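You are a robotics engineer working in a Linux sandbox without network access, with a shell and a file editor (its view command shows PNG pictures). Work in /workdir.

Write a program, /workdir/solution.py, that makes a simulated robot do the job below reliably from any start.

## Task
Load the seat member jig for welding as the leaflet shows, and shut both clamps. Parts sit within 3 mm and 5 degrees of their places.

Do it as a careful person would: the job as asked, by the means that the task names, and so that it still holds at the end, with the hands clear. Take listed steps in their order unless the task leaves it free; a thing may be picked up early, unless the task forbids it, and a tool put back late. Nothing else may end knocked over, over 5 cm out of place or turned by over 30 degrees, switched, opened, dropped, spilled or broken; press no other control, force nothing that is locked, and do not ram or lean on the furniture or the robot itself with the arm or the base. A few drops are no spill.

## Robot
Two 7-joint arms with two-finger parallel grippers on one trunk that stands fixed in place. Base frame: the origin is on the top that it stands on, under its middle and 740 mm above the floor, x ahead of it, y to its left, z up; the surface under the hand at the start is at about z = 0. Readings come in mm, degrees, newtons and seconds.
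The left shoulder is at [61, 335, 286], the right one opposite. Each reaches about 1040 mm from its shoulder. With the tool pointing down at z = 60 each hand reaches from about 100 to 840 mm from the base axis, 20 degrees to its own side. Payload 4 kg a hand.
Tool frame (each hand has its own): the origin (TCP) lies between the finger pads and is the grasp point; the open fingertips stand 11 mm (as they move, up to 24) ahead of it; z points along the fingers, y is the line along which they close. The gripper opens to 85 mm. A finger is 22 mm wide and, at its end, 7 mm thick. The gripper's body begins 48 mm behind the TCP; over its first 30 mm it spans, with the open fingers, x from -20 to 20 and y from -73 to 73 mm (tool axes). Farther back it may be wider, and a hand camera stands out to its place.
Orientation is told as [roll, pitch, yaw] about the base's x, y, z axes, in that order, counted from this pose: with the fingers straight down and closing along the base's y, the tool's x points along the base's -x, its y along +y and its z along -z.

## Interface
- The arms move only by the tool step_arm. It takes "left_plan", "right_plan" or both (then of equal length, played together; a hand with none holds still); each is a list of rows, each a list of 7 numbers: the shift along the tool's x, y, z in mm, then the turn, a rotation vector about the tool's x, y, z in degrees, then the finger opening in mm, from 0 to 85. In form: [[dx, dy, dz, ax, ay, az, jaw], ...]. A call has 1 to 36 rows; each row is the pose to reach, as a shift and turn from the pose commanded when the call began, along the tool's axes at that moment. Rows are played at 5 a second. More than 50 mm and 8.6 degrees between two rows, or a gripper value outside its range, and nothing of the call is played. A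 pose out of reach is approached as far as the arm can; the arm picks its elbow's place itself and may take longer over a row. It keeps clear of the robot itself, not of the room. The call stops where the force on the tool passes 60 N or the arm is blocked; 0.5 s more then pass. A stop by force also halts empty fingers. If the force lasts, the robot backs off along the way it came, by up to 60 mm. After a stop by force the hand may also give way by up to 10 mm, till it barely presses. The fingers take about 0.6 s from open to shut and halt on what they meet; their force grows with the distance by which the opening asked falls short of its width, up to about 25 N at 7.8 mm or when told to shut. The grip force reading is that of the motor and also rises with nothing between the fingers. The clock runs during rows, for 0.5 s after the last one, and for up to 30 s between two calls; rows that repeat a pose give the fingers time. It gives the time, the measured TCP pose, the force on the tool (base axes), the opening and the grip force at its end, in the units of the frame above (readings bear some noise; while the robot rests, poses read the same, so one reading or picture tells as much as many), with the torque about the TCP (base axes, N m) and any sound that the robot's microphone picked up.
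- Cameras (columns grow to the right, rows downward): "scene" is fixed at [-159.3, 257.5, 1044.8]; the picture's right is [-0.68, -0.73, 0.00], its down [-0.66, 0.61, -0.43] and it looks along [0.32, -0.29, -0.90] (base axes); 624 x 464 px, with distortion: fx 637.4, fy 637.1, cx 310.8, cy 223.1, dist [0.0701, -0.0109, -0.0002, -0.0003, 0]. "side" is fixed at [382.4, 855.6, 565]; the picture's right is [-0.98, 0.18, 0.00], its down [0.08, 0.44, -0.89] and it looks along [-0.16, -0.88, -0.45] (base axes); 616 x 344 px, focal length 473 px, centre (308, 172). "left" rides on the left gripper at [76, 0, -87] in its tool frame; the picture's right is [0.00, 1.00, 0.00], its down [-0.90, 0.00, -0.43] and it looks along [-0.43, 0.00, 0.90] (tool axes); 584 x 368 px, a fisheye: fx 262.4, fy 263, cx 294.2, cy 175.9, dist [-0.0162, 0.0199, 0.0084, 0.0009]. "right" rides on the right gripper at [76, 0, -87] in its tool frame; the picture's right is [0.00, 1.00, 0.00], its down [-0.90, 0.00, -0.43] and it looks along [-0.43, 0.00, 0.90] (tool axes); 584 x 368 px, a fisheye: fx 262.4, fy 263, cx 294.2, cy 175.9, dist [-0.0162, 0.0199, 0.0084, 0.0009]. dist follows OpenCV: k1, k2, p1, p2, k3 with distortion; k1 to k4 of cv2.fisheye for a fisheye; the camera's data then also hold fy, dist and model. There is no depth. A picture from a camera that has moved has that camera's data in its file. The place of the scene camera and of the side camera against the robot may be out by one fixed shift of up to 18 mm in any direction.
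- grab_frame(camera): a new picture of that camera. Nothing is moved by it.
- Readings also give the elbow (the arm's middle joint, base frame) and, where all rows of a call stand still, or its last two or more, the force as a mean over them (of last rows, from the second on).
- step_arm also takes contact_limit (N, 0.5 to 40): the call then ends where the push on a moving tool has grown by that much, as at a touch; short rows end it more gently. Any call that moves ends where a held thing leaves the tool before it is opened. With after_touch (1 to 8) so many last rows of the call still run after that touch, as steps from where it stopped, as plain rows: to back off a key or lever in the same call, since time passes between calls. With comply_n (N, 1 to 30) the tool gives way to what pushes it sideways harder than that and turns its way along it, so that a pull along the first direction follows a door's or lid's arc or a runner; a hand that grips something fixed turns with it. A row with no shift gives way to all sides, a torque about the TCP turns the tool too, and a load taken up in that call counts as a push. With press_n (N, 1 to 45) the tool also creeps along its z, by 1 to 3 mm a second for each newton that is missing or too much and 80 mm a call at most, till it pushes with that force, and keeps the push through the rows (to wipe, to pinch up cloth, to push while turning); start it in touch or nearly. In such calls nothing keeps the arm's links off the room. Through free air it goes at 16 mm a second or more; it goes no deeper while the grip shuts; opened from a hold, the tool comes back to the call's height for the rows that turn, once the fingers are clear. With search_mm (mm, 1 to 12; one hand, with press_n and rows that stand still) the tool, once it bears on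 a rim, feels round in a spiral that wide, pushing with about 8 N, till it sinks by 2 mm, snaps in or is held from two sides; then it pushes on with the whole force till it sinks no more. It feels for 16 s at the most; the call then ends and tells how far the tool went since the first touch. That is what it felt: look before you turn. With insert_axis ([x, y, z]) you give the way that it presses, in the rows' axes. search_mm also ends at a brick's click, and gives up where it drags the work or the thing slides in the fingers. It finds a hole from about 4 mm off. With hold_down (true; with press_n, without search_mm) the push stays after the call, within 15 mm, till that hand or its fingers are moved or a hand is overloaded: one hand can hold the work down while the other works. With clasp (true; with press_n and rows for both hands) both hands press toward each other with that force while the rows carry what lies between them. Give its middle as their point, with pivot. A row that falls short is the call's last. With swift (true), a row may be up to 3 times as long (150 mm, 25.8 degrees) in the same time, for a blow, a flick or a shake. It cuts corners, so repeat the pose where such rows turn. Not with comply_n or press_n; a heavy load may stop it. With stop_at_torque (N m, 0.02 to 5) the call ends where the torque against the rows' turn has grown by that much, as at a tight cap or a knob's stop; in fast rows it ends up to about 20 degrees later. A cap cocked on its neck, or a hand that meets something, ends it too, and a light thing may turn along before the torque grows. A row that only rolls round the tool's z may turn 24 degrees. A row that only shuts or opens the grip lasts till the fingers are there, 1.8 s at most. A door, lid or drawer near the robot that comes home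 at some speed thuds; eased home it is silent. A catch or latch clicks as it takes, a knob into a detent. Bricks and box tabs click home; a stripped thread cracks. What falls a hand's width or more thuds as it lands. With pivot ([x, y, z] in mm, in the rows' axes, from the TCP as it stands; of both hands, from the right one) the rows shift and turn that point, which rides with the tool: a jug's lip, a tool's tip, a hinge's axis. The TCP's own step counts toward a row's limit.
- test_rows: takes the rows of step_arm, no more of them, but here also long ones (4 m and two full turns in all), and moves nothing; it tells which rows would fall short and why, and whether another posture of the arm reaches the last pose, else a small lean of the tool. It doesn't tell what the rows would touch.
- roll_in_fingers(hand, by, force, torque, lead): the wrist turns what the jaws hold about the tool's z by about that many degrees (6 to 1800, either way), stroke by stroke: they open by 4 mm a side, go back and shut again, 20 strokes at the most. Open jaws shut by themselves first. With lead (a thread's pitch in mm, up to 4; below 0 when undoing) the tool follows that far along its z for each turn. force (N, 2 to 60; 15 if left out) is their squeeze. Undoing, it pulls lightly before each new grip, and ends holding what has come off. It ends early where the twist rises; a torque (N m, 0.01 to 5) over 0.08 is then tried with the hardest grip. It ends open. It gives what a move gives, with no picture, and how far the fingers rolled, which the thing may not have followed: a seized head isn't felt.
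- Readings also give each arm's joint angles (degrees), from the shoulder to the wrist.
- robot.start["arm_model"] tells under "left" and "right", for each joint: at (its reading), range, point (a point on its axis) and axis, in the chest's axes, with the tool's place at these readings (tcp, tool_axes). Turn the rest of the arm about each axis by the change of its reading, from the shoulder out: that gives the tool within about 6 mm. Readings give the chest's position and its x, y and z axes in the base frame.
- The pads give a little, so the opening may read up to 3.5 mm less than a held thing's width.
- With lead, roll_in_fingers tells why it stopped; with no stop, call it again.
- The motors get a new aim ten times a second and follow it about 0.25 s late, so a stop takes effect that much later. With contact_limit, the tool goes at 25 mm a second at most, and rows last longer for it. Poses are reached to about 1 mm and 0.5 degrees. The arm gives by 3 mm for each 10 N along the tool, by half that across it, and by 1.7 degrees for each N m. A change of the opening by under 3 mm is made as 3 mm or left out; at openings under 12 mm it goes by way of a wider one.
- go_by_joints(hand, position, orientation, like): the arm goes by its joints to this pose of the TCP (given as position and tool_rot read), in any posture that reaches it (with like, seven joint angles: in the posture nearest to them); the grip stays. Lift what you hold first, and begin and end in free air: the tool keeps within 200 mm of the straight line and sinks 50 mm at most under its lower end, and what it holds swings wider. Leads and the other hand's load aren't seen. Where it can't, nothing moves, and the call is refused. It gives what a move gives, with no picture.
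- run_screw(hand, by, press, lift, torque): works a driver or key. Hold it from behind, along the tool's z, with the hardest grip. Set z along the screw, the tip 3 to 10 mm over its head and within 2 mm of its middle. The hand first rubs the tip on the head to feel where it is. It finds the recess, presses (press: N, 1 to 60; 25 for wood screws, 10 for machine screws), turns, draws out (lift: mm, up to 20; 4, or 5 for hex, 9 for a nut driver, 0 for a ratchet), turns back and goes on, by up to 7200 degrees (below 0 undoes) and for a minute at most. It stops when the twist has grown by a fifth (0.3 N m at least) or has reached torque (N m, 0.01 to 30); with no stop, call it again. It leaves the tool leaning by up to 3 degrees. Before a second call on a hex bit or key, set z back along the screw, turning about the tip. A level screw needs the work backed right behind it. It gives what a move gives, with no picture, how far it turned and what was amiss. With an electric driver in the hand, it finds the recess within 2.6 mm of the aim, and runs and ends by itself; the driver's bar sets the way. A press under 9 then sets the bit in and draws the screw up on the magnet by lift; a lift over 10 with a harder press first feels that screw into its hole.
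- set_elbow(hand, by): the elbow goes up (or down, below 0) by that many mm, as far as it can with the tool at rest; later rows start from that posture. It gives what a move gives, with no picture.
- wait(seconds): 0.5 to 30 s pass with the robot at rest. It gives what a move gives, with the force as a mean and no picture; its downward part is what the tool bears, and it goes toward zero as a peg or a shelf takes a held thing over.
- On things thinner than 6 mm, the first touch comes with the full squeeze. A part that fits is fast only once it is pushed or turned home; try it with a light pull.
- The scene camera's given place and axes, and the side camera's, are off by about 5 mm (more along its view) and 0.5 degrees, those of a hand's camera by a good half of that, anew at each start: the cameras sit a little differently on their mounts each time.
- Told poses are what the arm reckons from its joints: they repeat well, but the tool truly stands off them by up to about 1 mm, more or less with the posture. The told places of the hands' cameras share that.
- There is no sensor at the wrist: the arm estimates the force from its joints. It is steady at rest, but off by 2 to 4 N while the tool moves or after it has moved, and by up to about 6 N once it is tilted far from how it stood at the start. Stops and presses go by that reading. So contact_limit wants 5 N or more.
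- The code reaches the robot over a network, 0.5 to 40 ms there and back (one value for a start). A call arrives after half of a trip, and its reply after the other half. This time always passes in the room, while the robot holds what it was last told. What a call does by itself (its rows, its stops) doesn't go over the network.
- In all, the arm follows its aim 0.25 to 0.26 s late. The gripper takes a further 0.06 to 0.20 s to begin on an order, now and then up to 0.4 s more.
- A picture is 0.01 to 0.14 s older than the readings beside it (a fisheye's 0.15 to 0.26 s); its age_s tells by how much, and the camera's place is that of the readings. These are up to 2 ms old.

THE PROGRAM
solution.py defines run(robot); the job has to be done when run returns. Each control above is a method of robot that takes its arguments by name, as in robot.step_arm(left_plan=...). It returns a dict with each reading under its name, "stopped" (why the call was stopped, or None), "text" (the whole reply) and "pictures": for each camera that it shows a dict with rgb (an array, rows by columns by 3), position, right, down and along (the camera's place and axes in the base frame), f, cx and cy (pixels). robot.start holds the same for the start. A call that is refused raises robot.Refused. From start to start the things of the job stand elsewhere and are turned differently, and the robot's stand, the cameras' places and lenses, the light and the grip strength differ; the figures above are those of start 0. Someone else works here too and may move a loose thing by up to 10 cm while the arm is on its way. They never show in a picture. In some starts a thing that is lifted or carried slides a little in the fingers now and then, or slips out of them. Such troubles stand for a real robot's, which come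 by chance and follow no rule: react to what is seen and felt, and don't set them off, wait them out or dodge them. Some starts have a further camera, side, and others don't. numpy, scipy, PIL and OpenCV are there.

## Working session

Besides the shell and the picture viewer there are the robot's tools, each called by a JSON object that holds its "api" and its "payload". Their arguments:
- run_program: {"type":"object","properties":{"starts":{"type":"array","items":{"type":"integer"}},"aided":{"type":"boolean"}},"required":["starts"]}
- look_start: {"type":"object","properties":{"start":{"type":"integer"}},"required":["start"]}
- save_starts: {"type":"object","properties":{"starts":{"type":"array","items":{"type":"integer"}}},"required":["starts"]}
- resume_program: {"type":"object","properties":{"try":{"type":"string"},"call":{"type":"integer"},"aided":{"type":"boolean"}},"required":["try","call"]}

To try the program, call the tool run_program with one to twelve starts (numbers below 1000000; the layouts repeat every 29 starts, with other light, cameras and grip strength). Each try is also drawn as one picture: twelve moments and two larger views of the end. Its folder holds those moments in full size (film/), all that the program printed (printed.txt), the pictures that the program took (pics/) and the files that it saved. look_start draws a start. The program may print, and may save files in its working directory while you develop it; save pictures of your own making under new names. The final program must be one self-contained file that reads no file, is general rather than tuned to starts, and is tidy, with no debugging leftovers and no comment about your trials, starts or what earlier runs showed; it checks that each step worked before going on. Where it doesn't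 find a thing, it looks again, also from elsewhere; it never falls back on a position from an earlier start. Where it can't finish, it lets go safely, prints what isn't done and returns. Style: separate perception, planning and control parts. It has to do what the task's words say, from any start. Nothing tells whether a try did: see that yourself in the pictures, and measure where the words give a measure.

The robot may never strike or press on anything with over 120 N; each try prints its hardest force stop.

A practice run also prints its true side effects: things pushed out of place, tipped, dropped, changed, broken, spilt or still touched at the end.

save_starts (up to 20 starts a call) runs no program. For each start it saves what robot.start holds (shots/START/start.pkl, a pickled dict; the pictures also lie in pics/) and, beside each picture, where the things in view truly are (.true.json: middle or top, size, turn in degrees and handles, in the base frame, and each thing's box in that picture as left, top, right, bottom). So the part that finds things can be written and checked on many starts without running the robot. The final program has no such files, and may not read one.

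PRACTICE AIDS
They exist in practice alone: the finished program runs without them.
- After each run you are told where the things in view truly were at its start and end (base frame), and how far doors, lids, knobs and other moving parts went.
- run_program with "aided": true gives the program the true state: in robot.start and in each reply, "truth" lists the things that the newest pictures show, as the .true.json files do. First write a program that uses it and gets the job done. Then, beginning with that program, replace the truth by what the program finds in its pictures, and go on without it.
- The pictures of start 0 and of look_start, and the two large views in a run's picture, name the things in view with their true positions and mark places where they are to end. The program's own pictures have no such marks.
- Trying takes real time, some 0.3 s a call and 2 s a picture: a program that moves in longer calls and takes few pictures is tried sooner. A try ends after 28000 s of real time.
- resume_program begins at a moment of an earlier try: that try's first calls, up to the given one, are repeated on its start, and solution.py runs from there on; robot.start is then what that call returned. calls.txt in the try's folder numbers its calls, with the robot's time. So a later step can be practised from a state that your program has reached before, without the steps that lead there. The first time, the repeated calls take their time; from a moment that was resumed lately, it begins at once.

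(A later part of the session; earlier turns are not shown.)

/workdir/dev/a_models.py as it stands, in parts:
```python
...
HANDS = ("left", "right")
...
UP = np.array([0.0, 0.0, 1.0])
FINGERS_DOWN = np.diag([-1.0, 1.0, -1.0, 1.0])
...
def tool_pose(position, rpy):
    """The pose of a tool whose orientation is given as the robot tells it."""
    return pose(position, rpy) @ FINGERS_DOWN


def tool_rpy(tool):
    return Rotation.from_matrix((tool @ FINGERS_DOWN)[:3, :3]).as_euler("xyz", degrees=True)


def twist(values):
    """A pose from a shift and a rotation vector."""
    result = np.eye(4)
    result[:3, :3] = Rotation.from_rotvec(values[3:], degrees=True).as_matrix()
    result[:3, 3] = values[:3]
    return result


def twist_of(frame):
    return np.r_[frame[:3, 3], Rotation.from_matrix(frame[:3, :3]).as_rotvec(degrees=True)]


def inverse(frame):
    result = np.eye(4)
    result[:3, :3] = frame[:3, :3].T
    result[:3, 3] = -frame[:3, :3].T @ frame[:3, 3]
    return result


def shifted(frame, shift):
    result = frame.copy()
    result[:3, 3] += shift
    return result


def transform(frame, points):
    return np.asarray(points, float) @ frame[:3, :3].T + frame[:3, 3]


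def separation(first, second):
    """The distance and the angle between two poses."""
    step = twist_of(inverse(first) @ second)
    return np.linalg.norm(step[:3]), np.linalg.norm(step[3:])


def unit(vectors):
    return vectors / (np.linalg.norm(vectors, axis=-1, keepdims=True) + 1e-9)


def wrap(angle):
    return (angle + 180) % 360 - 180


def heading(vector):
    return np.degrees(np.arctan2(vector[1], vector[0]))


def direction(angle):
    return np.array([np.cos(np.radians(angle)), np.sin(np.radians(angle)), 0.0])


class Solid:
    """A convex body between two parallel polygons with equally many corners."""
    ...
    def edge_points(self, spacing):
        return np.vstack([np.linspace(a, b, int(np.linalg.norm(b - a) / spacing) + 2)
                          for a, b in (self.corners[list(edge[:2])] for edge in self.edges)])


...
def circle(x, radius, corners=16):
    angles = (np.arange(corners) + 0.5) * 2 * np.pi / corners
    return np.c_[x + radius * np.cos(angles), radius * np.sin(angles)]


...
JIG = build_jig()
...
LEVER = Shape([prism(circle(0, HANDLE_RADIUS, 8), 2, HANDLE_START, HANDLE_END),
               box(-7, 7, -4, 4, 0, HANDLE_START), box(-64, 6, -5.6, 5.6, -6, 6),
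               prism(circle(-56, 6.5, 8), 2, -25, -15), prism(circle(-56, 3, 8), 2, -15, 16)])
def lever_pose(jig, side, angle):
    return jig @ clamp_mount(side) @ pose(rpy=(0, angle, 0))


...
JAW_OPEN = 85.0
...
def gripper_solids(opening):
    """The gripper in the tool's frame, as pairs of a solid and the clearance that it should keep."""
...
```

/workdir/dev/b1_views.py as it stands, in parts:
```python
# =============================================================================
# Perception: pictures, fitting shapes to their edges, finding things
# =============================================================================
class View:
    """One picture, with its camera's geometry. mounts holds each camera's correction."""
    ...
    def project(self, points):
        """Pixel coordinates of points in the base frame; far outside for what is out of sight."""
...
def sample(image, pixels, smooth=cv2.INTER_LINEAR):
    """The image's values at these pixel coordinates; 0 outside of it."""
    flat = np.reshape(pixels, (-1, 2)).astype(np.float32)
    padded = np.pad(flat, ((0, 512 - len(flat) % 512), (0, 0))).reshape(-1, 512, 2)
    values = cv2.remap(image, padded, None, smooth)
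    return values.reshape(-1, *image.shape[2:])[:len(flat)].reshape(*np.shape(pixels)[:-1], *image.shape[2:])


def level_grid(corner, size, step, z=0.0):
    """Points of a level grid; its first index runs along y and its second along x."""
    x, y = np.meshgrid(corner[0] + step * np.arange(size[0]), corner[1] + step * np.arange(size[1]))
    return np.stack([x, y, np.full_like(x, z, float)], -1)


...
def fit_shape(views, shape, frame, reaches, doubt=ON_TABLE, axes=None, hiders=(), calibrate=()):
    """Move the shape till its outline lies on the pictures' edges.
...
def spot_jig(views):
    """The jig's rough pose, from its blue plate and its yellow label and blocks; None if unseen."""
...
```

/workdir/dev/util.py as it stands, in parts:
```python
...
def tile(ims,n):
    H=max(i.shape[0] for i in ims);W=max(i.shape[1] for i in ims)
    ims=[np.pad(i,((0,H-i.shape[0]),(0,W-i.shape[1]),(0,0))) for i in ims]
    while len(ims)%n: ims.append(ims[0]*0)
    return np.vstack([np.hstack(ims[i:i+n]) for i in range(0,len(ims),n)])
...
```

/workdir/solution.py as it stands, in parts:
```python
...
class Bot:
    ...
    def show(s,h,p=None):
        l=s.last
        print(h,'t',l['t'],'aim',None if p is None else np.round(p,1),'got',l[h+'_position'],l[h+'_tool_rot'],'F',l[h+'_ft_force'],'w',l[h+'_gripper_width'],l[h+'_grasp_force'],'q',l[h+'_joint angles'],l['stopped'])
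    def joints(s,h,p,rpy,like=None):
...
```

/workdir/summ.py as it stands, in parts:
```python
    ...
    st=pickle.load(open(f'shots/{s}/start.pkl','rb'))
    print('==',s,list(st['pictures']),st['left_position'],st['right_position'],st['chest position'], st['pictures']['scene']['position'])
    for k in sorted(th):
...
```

```bash
cd /workdir; cat > dev/b3_room.py <<'E'


class Room:
    """How high things may stand over each cell of the table, carved out of the pictures.

    Where a camera sees bare table, the whole ray is free. What no ray has freed counts
    as taken, up to the height above which nothing on the table reaches.
    """
    STEP, CEILING = 5.0, 280.0
    CORNER, SIZE = np.array([-250.0, -850.0]), (260, 350)

    def __init__(self):
        self.cells = level_grid(self.CORNER, self.SIZE, self.STEP)
        self.heights = np.full(self.cells.shape[:2], self.CEILING)
        self._field = None

    def carve(self, view):
        free = cv2.erode(((view.bare > 0.85) * view.usable).astype(np.float32), np.ones((2, 2)))
        for z in np.arange(0, min(self.CEILING, view.eye[2] - 40), 10.0):
            taken = self.heights > z
            seen = sample(free, view.project(self.cells[taken] + z * UP)) > 0.9
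            self.heights[taken] = np.where(seen, z, self.heights[taken])
        self._field = None

    def hand_over(self, shape, frame, margin):
        """Free the cells under a thing that is known by its shape from now on."""
        outline = (transform(frame, shape.corners)[:, :2] - self.CORNER) / self.STEP
        covered = np.zeros(self.heights.shape, np.uint8)
        cv2.fillConvexPoly(covered, cv2.convexHull(np.round(outline).astype(np.int32)), 1)
        self.heights[ndimage.distance_transform_edt(covered == 0) * self.STEP <= margin] = 0
        self._field = None

    def distance(self, points):
        """From each point to the nearest thing that is known only by its height."""
        if self._field is None:
            heights = ndimage.grey_opening(self.heights, size=3)
            levels = np.arange(0, self.CEILING + 60, self.STEP)
            free = levels[:, None, None] >= heights
            self._field = (ndimage.distance_transform_edt(free) * self.STEP - self.STEP / 2).astype(np.float32)
        index = np.c_[points[:, 2], points[:, 1] - self.CORNER[1], points[:, 0] - self.CORNER[0]] / self.STEP
        return ndimage.map_coordinates(self._field, index.T, order=1, mode="nearest")
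E
cat > dev/c1_routes.py <<'E'


# =============================================================================
# Planning: reach, clearance, routes, viewpoints and grasps
# =============================================================================
# A stance is a tool's position and orientation as six numbers. Its yaw isn't wrapped,
# so it also tells how far the wrist is wound. A path is an array of stances.

def tools_along(path):
    tools = np.tile(np.eye(4), (len(path), 1, 1))
    tools[:, :3, :3] = Rotation.from_euler("xyz", path[:, 3:], degrees=True).as_matrix()
    tools[:, :3, 3] = path[:, :3]
    return tools @ FINGERS_DOWN


def subdivide(path, mm, degrees):
    """The same path in steps of at most this length and angle."""
    pieces = [path[:1]]
    for a, b in zip(path, path[1:]):
        count = max(np.linalg.norm(b[:3] - a[:3]) / mm, np.linalg.norm(b[3:] - a[3:]) / degrees)
        pieces.append(np.linspace(a, b, int(np.ceil(count)) + 1)[1:])
    return np.vstack(pieces)


class Reach:
    """An arm's proportions, and what it reaches with its elbow up."""

    def __init__(self, start, hand):
        model = start["arm_model"][hand]
        points = np.array(start["chest position"]) + np.array(model["point"]) @ np.array(start["chest axes"])
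        self.shoulder = np.r_[points[0, :2], points[1, 2]]
        self.upper_arm = np.linalg.norm(points[3] - points[1])
        self.forearm = np.linalg.norm(points[5] - points[3])
        self.hand_length = np.linalg.norm(np.subtract(model["tcp"], model["point"][5]))
        self.roll_sense = np.sign(np.array(model["axis"][6]) @ np.array(model["tool_axes"][2]))
        self.outward = np.sign(self.shoulder[1])

    def stance(self, tool, wrist_angle=0.0):
        """The tool's stance with the wrist's last joint as near as can be to wrist_angle."""
        wrist = tool[:3, 3] - self.hand_length * tool[:3, 2]
        natural = heading(wrist - self.shoulder) + 180 - self.roll_sense * wrist_angle
        roll, pitch, yaw = tool_rpy(tool)
        return np.r_[tool[:3, 3], roll, pitch, natural + wrap(yaw - natural)]

    def posture(self, tools):
        """For each tool pose: the elbow, the wrist, how far it is wound, and the degrees to spare."""
        along = tools[:, :3, 2]
        wrist = tools[:, :3, 3] - self.hand_length * along
        span = np.linalg.norm(wrist - self.shoulder, axis=1)
        toward = unit(wrist - self.shoulder)
        sideways = unit(np.cross(UP, toward))
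        foot = (span ** 2 + self.upper_arm ** 2 - self.forearm ** 2) / (2 * span)
        rise = np.sqrt(np.maximum(self.upper_arm ** 2 - foot ** 2, 0))
        elbow = self.shoulder + foot[:, None] * toward + rise[:, None] * np.cross(toward, sideways)
        lower = unit(wrist - elbow)
        angle = lambda a, b: np.degrees(np.arccos(np.clip(np.sum(a * b, 1), -1, 1)))
        bend, flex = angle(unit(elbow - self.shoulder), lower), angle(lower, along)
        hinge = unit(np.cross(lower, along))
        hinge *= np.where(np.sum(hinge * sideways, 1) < 0, -1, 1)[:, None]
        ahead = -tools[:, :3, 0]
        wound = np.degrees(np.arctan2(np.sum(ahead * hinge, 1), -np.sum(ahead * np.cross(along, hinge), 1)))
        spare = np.min([143 - bend, bend - 15, 112 - flex, flex - 8, 163 - abs(wound)], 0)
        return elbow, wrist, wound, np.where(span < self.upper_arm + self.forearm, spare, -90)

    def spare(self, *tools):
        return self.posture(np.array(tools))[3].min()

    def can_follow(self, path):
        """Whether the whole path is in reach, apart from a beginning that leads into it."""
        _, _, wound, spare = self.posture(tools_along(subdivide(path, 20, 6)))
        first = np.argmax(spare > 0)
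        return bool(np.all(spare[first:] > 0) and np.all(abs(np.diff(wound[first:])) < 30))

    def parked(self):
        """Where the hand waits, off to its own side, while the other one works."""
        azimuth = 70 * self.outward
        return tool_pose(np.r_[self.shoulder[:2], 380] + 330 * direction(azimuth), (0, 0, azimuth + 180))


@lru_cache(maxsize=None)
def gripper_points(opening):
    """Points on the gripper, and the clearance that each should keep."""
    points, margins = [], []
    for solid, margin in gripper_solids(opening):
        spacing = 4.0 if margin <= 1 else 2.2 * margin
        lower, upper = np.split(solid.corners, 2)
        middle = Solid(np.vstack([lower + (upper - lower) * k for k in (0.33, 0.67)]))
        points.append(np.vstack([solid.edge_points(spacing), middle.edge_points(2 * spacing)]))
        margins.append(np.full(len(points[-1]), margin))
    points, unique = np.unique(np.vstack(points).round(1), axis=0, return_index=True)
    return points, np.concatenate(margins)[unique]


@dataclass
class Load:
    """A held part, and its pose in the tool's frame."""
    kind: Kind
    held: np.ndarray


class Space:
    """The room and the things known by their shapes, for telling how clear a hand stays."""

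    def __init__(self, room, things):
        self.room, self.things = room, things

    def distance(self, points):
        result = self.room.distance(points) - 3
        for shape, frame in self.things:
            result = np.minimum(result, shape.distance(transform(inverse(frame), points)))
        return result

    def hand_clearance(self, tools, opening):
        points, margins = gripper_points(round(opening))
        placed = np.vstack([transform(tool, points) for tool in tools])
        return float((np.minimum(self.distance(placed), placed[:, 2]) - np.tile(margins, len(tools))).min())

    def load_clearance(self, tools, load):
        points = transform(load.held, load.kind.shape.points[::2])
        return float(self.distance(np.vstack([transform(tool, points) for tool in tools])).min())

    def in_sight(self, eye, point):
        """Whether nothing stands between an eye and a point."""
        ray = np.linspace(point + 25 * unit(eye - point), eye, 50)
        return self.distance(ray).min() > 0


def swing(reach, start, goal):
    """A path from one stance to another that goes round the arm's own shoulder."""
    path = np.linspace(start, goal, 7)
    ends = np.array([start[:2], goal[:2]]) - reach.shoulder[:2]
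    azimuths = np.radians(np.linspace(heading(ends[0]), heading(ends[1]), len(path)))
    radii = np.linspace(*np.linalg.norm(ends, axis=1), len(path))
    path[:, :2] = reach.shoulder[:2] + radii[:, None] * np.c_[np.cos(azimuths), np.sin(azimuths)]
    return path


def routes(reach, space, start, goal, opening, load=None, hubs=()):
    """Clear ways from one stance to another, the plainest first; each is a list of paths."""
    def raised(stance, z):
        return np.r_[stance[:2], max(z, stance[2]), stance[3:]]

    def candidates():
        if load is None:
            yield [np.array([start, goal])]
        for z in (max(start[2], goal[2]), 110, 150, 200) + ((260, 330) if load is None else ()):
            if z >= max(start[2], goal[2]):
                a, b = raised(start, z), raised(goal, z)
                crossings = [[np.array([a, b])], [swing(reach, a, b)]]
                for hub, stance in itertools.product(hubs, ((a + b) / 2, a, b)):
                    middle = np.r_[hub[:2], z, stance[3:]]
                    crossings.append([np.array([a, middle]), np.array([middle, b])])
                for crossing in crossings:
                    yield [np.array([start, a]), *crossing, np.array([b, goal])]

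    def clearance(path):
        tools = tools_along(subdivide(path, 15, 6))
        carried = np.inf if load is None else space.load_clearance(tools, load) - 10
        return min(space.hand_clearance(tools, opening) - 3, carried)

    needed = min(0.0, clearance(start[None]), clearance(goal[None])) - 1
    for legs in candidates():
        legs = [leg for leg in legs if np.ptp(leg, axis=0).max() > 0.01] or [np.array([start, goal])]
        if reach.can_follow(np.vstack(legs)) and all(clearance(leg) >= needed for leg in legs):
            yield legs


def viewpoints(reach, space, point, distance, now, facing=None, avoid=()):
    """Tool poses from which the hand's camera sees a point from about this far, the handiest first.

    facing asks for a yaw or its opposite; avoid lists eyes that have had their look.
    """
    options = []
    for yaw, tilt, stretch in itertools.product(range(0, 360, 15), (0, -15, 15, -30, 30), (1.0, 1.25, 1.6)):
        tool = tool_pose((0, 0, 0), (0, tilt, yaw))
        tool[:3, 3] = point - tool[:3, :3] @ (45 - 0.15 * stretch * distance, 0, stretch * distance - 87)
        eye = transform(tool, (76, 0, -87))
        cost = abs(tilt) / 10 + 6 * (stretch - 1) + abs(reach.stance(tool)[5] - now[5]) / 120
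        if facing is not None:
            cost += abs(wrap(2 * (yaw - facing))) / 20
        cost += sum(8 * np.exp(-(np.linalg.norm(eye - other) / 110) ** 2) for other in avoid)
        options.append((cost, tool, eye))
    spare = reach.posture(np.array([tool for _, tool, _ in options]))[3]
    for cost, tool, eye in sorted(itertools.compress(options, spare > 4), key=lambda option: option[0]):
        if space.hand_clearance([tool], JAW_OPEN) > 8 and (space.in_sight(eye, point) or tool[2, 3] > Room.CEILING):
            yield tool
E
cat > dev/d_control.py <<'E'


# =============================================================================
# Control: moving the arms and working the grippers
# =============================================================================

class Setback(Exception):
    """A step didn't work out; the job may try it again."""


class Body:
    """The robot: its latest readings, its cameras and its two arms."""

    def __init__(self, robot):
        self.robot, self.readings = robot, robot.start
        self.mounts = {}
        self.arms = {hand: Arm(self, hand) for hand in HANDS}

    def call(self, control, **arguments):
        """Use a control that moves or waits; returns why it was stopped, if it was."""
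        try:
            self.readings = getattr(self.robot, control)(**arguments)
        except self.robot.Refused as refusal:
            raise Setback(f"{control} was refused: {refusal}") from refusal
        return self.readings["stopped"]

    def view(self, camera, picture=None):
        if picture is None:
            picture = self.robot.grab_frame(camera=camera)["pictures"][camera]
        if camera in HANDS:
            return View(camera, picture, self.mounts, self.arms[camera].tool, self.arms[camera].width)
        return View(camera, picture, self.mounts)


class Arm:
    """One arm with its gripper. aim is the pose that it was last told to take."""

    MAX_ROWS = 36

    def __init__(self, body, hand):
        self.body, self.hand = body, hand
        self.reach = Reach(body.readings, hand)
        self.aim = self.tool
        self.opening = float(np.clip(self.width, 0, JAW_OPEN))

    def _read(self, name):
        return np.array(self.body.readings[f"{self.hand}_{name}"], float)

    @property
    def tool(self):
        return tool_pose(self._read("position"), self._read("tool_rot"))

    @property
    def stance(self):
        return self.reach.stance(self.aim, self._read("joint angles")[6])

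    @property
    def width(self):
        return float(self._read("gripper_width"))

    @property
    def force(self):
        return self._read("ft_force")

    def _rows(self, tools):
        """Rows that lead through these poses, with turns that run on past half a circle."""
        rows, last = [], np.zeros(3)
        for tool in tools:
            row = twist_of(inverse(self.aim) @ tool)
            other_way = row[3:] - 360 * unit(row[3:])
            last = min((row[3:], other_way), key=lambda turn: np.linalg.norm(turn - last))
            rows.append([round(float(value), 3) for value in (*row[:3], *last, self.opening)])
        return {f"{self.hand}_plan": rows}

    def _play(self, tools, **options):
        stopped = self.body.call("step_arm", **self._rows(tools), **options)
        distance, angle = separation(tools[-1], self.tool)
        if stopped or distance > 5 or angle > 2.5:
            self.aim = self.tool
            return stopped or "the arm fell short"
        lag = twist_of(inverse(tools[-1]) @ self.tool)
        self.aim = tools[-1] @ twist(lag * (0.0 if options else 0.25))
        return None

    def would_reach(self, paths):
        """Ask the robot whether it can follow these paths, one after the other."""
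        path = subdivide(np.vstack(paths), 400, 45)[1:]
        path = path[np.unique(np.linspace(0, len(path) - 1, self.MAX_ROWS).round().astype(int))]
        try:
            return "every row is in reach" in self.body.robot.test_rows(**self._rows(tools_along(path)))["text"]
        except self.body.robot.Refused:
            return False

    def follow(self, path, pace=40.0, **options):
        """Go along a path at up to pace mm a row, easing in and out; returns why it stopped, if it did."""
        fine = subdivide(path, pace / 8, min(7.0, 1.5 + pace / 6) / 8)
        marks = [0]
        while marks[-1] < len(fine) - 1:
            left = len(fine) - 1 - marks[-1]
            marks.append(marks[-1] + min(8, 2 + marks[-1], 2 + left // 3, left))
        tools = list(tools_along(fine[marks[1:] or marks]))
        while tools:
            count = next((k for k, tool in enumerate(tools) if separation(self.aim, tool)[1] > 160), len(tools))
            count = min(count, self.MAX_ROWS)
            stopped = self._play(tools[:count], **options)
            if stopped:
                return stopped
            tools = tools[count:]
        return None

    def line_to(self, tool, pace=40.0, **options):
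        start = self.stance
        goal = np.r_[tool[:3, 3], start[3:] + wrap(tool_rpy(tool) - start[3:])]
        return self.follow(np.array([start, goal]), pace, **options)

    def travel(self, legs, pace=40.0):
        for leg in legs:
            stopped = self.follow(leg, pace)
            if stopped:
                raise Setback(f"the {self.hand} hand was stopped on its way: {stopped}")

    def set_jaws(self, opening):
        self.opening = float(np.clip(opening, 0, JAW_OPEN))
        self._play([self.aim] * 2)

    def settle(self):
        self.body.call("wait", seconds=0.5)

    def raise_elbow(self):
        """Bring the elbow back up where it has drifted to one side."""
        highest = self.reach.posture(self.tool[None])[0][0]
        elbow = self._read("elbow")
        if np.linalg.norm(highest - elbow) > 70:
            self.body.call("set_elbow", hand=self.hand, by=float(highest[2] - elbow[2] + 5))
            self.aim = self.tool
E
cat > dev/e_survey.py <<'E'


import pickle, time
def run(robot):
    T0=time.time()
    body=Body(robot); room=Room(); log=[]
    def snap(c,tag,pic=None):
        r=robot.start if pic else robot.grab_frame(camera=c)
        v=body.view(c,r['pictures'][c]); log.append(dict(cam=c,tag=tag,pic=r['pictures'][c],tool=v.tool,truth=r.get('truth'))); return v
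    views=[snap(c,'start',True) for c in('scene','left','right')]
    jig=spot_jig(views); lev=lambda:[(LEVER,lever_pose(jig,k,95)) for k in(-1,1)]
    jig=fit_shape(views,JIG,jig,(10,8,6,4,3,2),hiders=lev(),calibrate=('scene','left','right'))
    space=lambda:Space(room,[(JIG,jig)]+lev())
    def go(arm,tool):
        for legs in itertools.islice(routes(arm.reach,space(),arm.stance,arm.reach.stance(tool),85),2):
            t=time.time();ok=arm.would_reach(legs)
            if ok:
                arm.travel(legs); q=arm._read('joint angles'); arm.raise_elbow()
                print(arm.hand,np.round(arm.stance),q,arm._read('joint angles')[2],np.round(arm.reach.posture(arm.tool[None])[2]),round(time.time()-T0),body.readings['t']); return True
            print('no',np.round(arm.reach.stance(tool)),round(time.time()-t,1))
        return False
    for arm in body.arms.values():
        arm.line_to(shifted(arm.aim,UP*max(0,340-arm.aim[2,3])))
    parked=set()
    def use(h):
        o=body.arms[HANDS[1-HANDS.index(h)]]
        if o.hand not in parked: print('park',go(o,o.reach.parked())); parked.add(o.hand)
        parked.discard(h); return body.arms[h]
    pts=[transform(jig,(u,v,0)) for u,v in((-270,20),(-270,-180),(0,-200),(220,-180),(220,10),(-30,-20))]
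    near=lambda p:min(HANDS,key=lambda h:np.linalg.norm((body.arms[h].reach.shoulder-p)[:2]))
    for h in HANDS:
        mine=[p for p in pts if near(p)==h]
        if not mine: continue
        arm=use(h); new=[]
        for p in mine:
            for tool in itertools.islice(viewpoints(arm.reach,space(),p,410,arm.stance,heading(jig[:3,1])),12):
                if go(arm,tool): arm.settle(); new.append(snap(h,'survey')); break
        views+=new
        jig=fit_shape(views,JIG,jig,(5,3,2),hiders=lev(),calibrate=('scene','left','right'))
        for v in views: room.carve(v)
        room.hand_over(JIG,jig,15)
        for s,f in lev(): room.hand_over(s,f,15)
        for u in sorted(range(-180,181,30),key=abs):
            p=transform(jig,(u,0,200)); az=heading(p-arm.reach.shoulder)
            tools=[tool_pose(p+20*direction(az+r),(0,0,az+r)) for r in(70,180,290)]
            if arm.reach.spare(*tools)>8: break
        tools.sort(key=lambda t:abs(arm.reach.stance(t)[5]-arm.stance[5]))
        for tool in tools:
            if go(arm,tool): arm.settle(); views.append(snap(h,'calib'))
        jig=fit_shape(views,JIG,jig,(4,3,2,2),hiders=lev(),calibrate=('scene','left','right'))
        print(np.round(twist_of(jig),2),np.round(body.mounts[h],2))
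    use(HANDS[1-HANDS.index(h)]); snap('scene','parked')
    pickle.dump(log,open('log.pkl','wb'))
E
cd dev; cat a_models.py b1_views.py b3_room.py c1_routes.py d_control.py e_survey.py > ../solution.py
```

```text
(no output)
```

{"api": "run_program", "payload": {"starts": [0,1], "aided": true}}

```text
start 0: the program ran to its end; ended at 100 s after 67 calls; force stops 0; side effects: none; picture: runs/007_start0/film.png
truly, at the start (base frame, mm): pressed channel middle [169.0, 20.0, 8.0], turned -89.0 degrees; dark angle bracket middle [269.0, 265.0, 21.0], turned -87.0 degrees; gold bridge bracket middle [76.0, -158.0, 13.0], turned -73.0 degrees; large weld nut middle [293.0, 199.0, 5.0], turned 75.0 degrees; large weld nut middle [133.0, 249.0, 5.0], turned 32.0 degrees; leaflet middle [464.0, 590.0, 133.0], turned -90.0 degrees; leaflet middle [495.0, 5.0, 133.0], turned -91.0 degrees; red hold-down clamp middle [285.0, 160.0, 74.0], turned to 95.0 degrees (shut 0.0, open 95.0); yellow hold-down clamp middle [285.0, -259.0, 75.0], turned to 95.0 degrees (shut 0.0, open 95.0); red scrap tray middle [205.0, 440.0, 14.0], turned -90.0 degrees
truly, at the end (base frame, mm): pressed channel middle [169.0, 20.0, 8.0], turned -89.0 degrees; dark angle bracket middle [269.0, 265.0, 21.0], turned -87.0 degrees; gold bridge bracket middle [76.0, -158.0, 13.0], turned -73.0 degrees; large weld nut middle [293.0, 199.0, 5.0], turned 75.0 degrees; large weld nut middle [133.0, 249.0, 5.0], turned 32.0 degrees; leaflet middle [464.0, 590.0, 133.0], turned -90.0 degrees; red scrap tray middle [205.0, 440.0, 14.0], turned -90.0 degrees
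truly, parts that move: red hold-down clamp turns from 0 (shut) to 95 (open) degrees: 95 at the start, 95 to 95 on the way, 95 at the end; yellow hold-down clamp turns from 0 (shut) to 95 (open) degrees: 95 at the start, 95 to 95 on the way, 95 at the end
right [ 173. -640.  380.    0.   -0.  110.] [-17.1   1.4  55.3  92.2  -1.1  87.    2.4] 55.3 [0.] 9 12.2
park True
left [323. 220. 323.  -0.  -0. 180.] [ 26.8  -2.9   4.1 106.4   0.4  76.6 -23.1] 4.1 [-23.] 13 19.1
left [123. 221. 324.   0.   0. 180.] [ 32.9 -27.7 -12.  121.8  -5.6  85.2 -42.9] -4.5 [-59.] 16 23.6
left [273. -66. 200.  -0.   0. 231.] [  54.4   25.7  -10.6   94.9    5.6   60.  -117.5] -10.6 [-113.] 21 28.7
left [275. -33. 199.   0.   0. 121.] [ 33.3  26.3 -36.7  99.7  17.7  59.7 -17. ] -10.5 [-0.] 26 35.7
left [305. -47. 200.   0.   0.  11.] [ 33.1  29.7 -35.7  93.9  18.8  62.6  95.5] -29.2 [113.] 31 42.1
[285.14 -50.05  -0.    -0.    -0.   -90.  ] [ 0.42  2.87 -6.04 -0.26  0.18 -0.06]
left [173. 640. 380.   0.  -0. 250.] [-31.1   1.7  41.2  91.9  -1.3  87.    2.5] 41.2 [0.] 37 52.0
park True
right [102. -49. 323.   0.   0. 180.] [  3.8  -4.6 -70.7 104.8  -4.3  77.  -73.6] -70.7 [82.] 40 56.9
right [ 122. -269.  322.    0.    0.  180.] [ 17.4 -33.7  -8.6 124.   -4.7  89.4 -24.5] -8.8 [45.] 44 61.1
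right [ 312. -270.  323.   -0.   -0.  180.] [ 1.460e+01 -6.400e+00  1.600e+00  1.096e+02 -1.000e-01  7.680e+01
 -1.300e+01] 1.6 [13.] 47 64.3
right [282. -19. 323.   0.   0. 180.] [ 37.2  11.4 -21.   91.5   4.1  77.9 -58.7] -21.0 [54.] 49 67.7
right [273. -66. 200.   0.   0. 231.] [ 28.5  13.9 -27.  114.1   7.8  53.6  -8.4] -27.0 [0.] 55 73.0
right [275. -33. 200.  -0.  -0. 121.] [  48.5   15.3   -6.6  110.2    2.    54.3 -114.6] -6.6 [113.] 59 78.3
right [304. -56. 200.  -0.  -0. 341.] [  8.7  23.9 -53.2 108.8  22.5  58.4  89.5] -2.1 [-113.] 67 89.8
[285.8  -49.96  -0.    -0.     0.   -89.94] [-2.6  -0.1  -1.55  0.12  0.41 -0.03]
right [ 173. -640.  380.   -0.   -0.  110.] [-17.9   2.   55.3  92.1  -1.8  87.1   3.3] 55.3 [-0.] 74 99.5
park True

start 1: the program ran to its end; ended at 58 s after 45 calls; force stops 0; side effects: none; picture: runs/007_start1/film.png
truly, at the start (base frame, mm): pressed channel middle [490.0, 244.0, 8.0], turned 60.0 degrees; dark angle bracket middle [270.0, 93.0, 21.0], turned 174.0 degrees; gold bridge bracket middle [697.0, 468.0, 13.0], turned 46.0 degrees; large weld nut middle [415.0, 9.0, 5.0], turned 65.0 degrees; large weld nut middle [320.0, 181.0, 5.0], turned -169.0 degrees; leaflet middle [348.0, 621.0, 133.0], turned 47.0 degrees; yellow hold-down clamp middle [583.0, 561.0, 75.0], turned to 95.0 degrees (shut 0.0, open 95.0); red hold-down clamp middle [287.0, 265.0, 74.0], turned to 95.0 degrees (shut 0.0, open 95.0); copper crown middle [194.0, -110.0, 11.0], turned 45.0 degrees; red scrap tray middle [145.0, 11.0, 14.0], turned 45.0 degrees
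truly, at the end (base frame, mm): pressed channel middle [490.0, 244.0, 8.0], turned 60.0 degrees; dark angle bracket middle [270.0, 93.0, 21.0], turned 174.0 degrees; gold bridge bracket middle [697.0, 468.0, 13.0], turned 46.0 degrees; large weld nut middle [415.0, 9.0, 5.0], turned 65.0 degrees; large weld nut middle [320.0, 181.0, 5.0], turned -169.0 degrees; red hold-down clamp middle [287.0, 265.0, 74.0], turned to 95.0 degrees (shut 0.0, open 95.0); yellow hold-down clamp middle [583.0, 561.0, 75.0], turned to 95.0 degrees (shut 0.0, open 95.0); leaflet middle [348.0, 621.0, 133.0], turned 47.0 degrees
truly, parts that move: yellow hold-down clamp turns from 0 (shut) to 95 (open) degrees: 95 at the start, 95 to 95 on the way, 95 at the end; red hold-down clamp turns from 0 (shut) to 95 (open) degrees: 95 at the start, 95 to 95 on the way, 95 at the end
right [ 173. -640.  380.    0.   -0.  110.] [-8.1  1.5 64.7 92.3 -1.1 87.   2.8] 64.7 [0.] 9 12.1
park True
left [241. 225. 323.   0.   0. 135.] [ 69.9 -17.2  28.  115.8   8.2  79.6   0.3] 5.0 [15.] 16 22.2
left [382.  83. 323.   0.   0. 135.] [39.1 13.3  2.1 88.3 -0.5 78.5  8.3] 2.1 [8.] 19 25.4
left [587. 260. 323.   0.  -0. 135.] [11.7 31.1  8.3 61.7 -4.4 87.5 40.7] 8.3 [38.] 21 29.0
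left [669. 489. 316.   0.  15. 135.] [-19.6  41.9   4.6  45.2 -17.   87.6  68. ] 4.6 [66.] 24 32.4
left [594. 564. 323.   0.   0. 135.] [-20.3  39.8   9.4  45.9  -6.3  94.6  72.3] 9.4 [69.] 27 35.3
left [438. 366. 323.  -0.   0. 135.] [-0.1  9.7  6.8 92.9 -1.3 77.2 52.4] 6.8 [51.] 30 38.7
left [438. 433. 200.  -0.  -0.  83.] [-14.5  18.2   1.1 106.   -0.3  55.7 113.3] 1.1 [113.] 35 43.9
left [416. 409. 200.   0.  -0. 193.] [  5.8  15.4  23.3 111.1  -7.6  55.    8.7] 23.3 [0.] 39 49.3
left [447. 396. 200.   0.   0. 302.] [ 24.1  21.9  45.6 106.8 -17.9  58.8 -93.8] 9.8 [-113.] 44 56.7
[435.47 413.65  -0.    -0.    -0.    45.03] [-1.66  6.09 -3.92  0.07  0.35 -0.27]
```

```bash
cd /workdir; ls; ls dev runs; wc -l dev/*.py
```

```text
dev
pics
runs
shots
solution.py
start0
summ.py
summ2.py
dev:
a_models.py
b1_views.py
b3_room.py
c1_routes.py
d_control.py
e1.py
e2.py
e3.py
e_survey.py
fitcore.py
jigpar.pkl
jigpar2.pkl
lib0.py
m1.py
m2.py
t1.py
util.py

runs:
004_start0
005_start1
006_start1
007_start0
007_start1
  363 dev/a_models.py
  224 dev/b1_views.py
   41 dev/b3_room.py
  186 dev/c1_routes.py
  135 dev/d_control.py
   14 dev/e1.py
   42 dev/e2.py
   18 dev/e3.py
   53 dev/e_survey.py
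   89 dev/fitcore.py
   30 dev/lib0.py
   20 dev/m1.py
   40 dev/m2.py
   15 dev/t1.py
   40 dev/util.py
 1310 total
```

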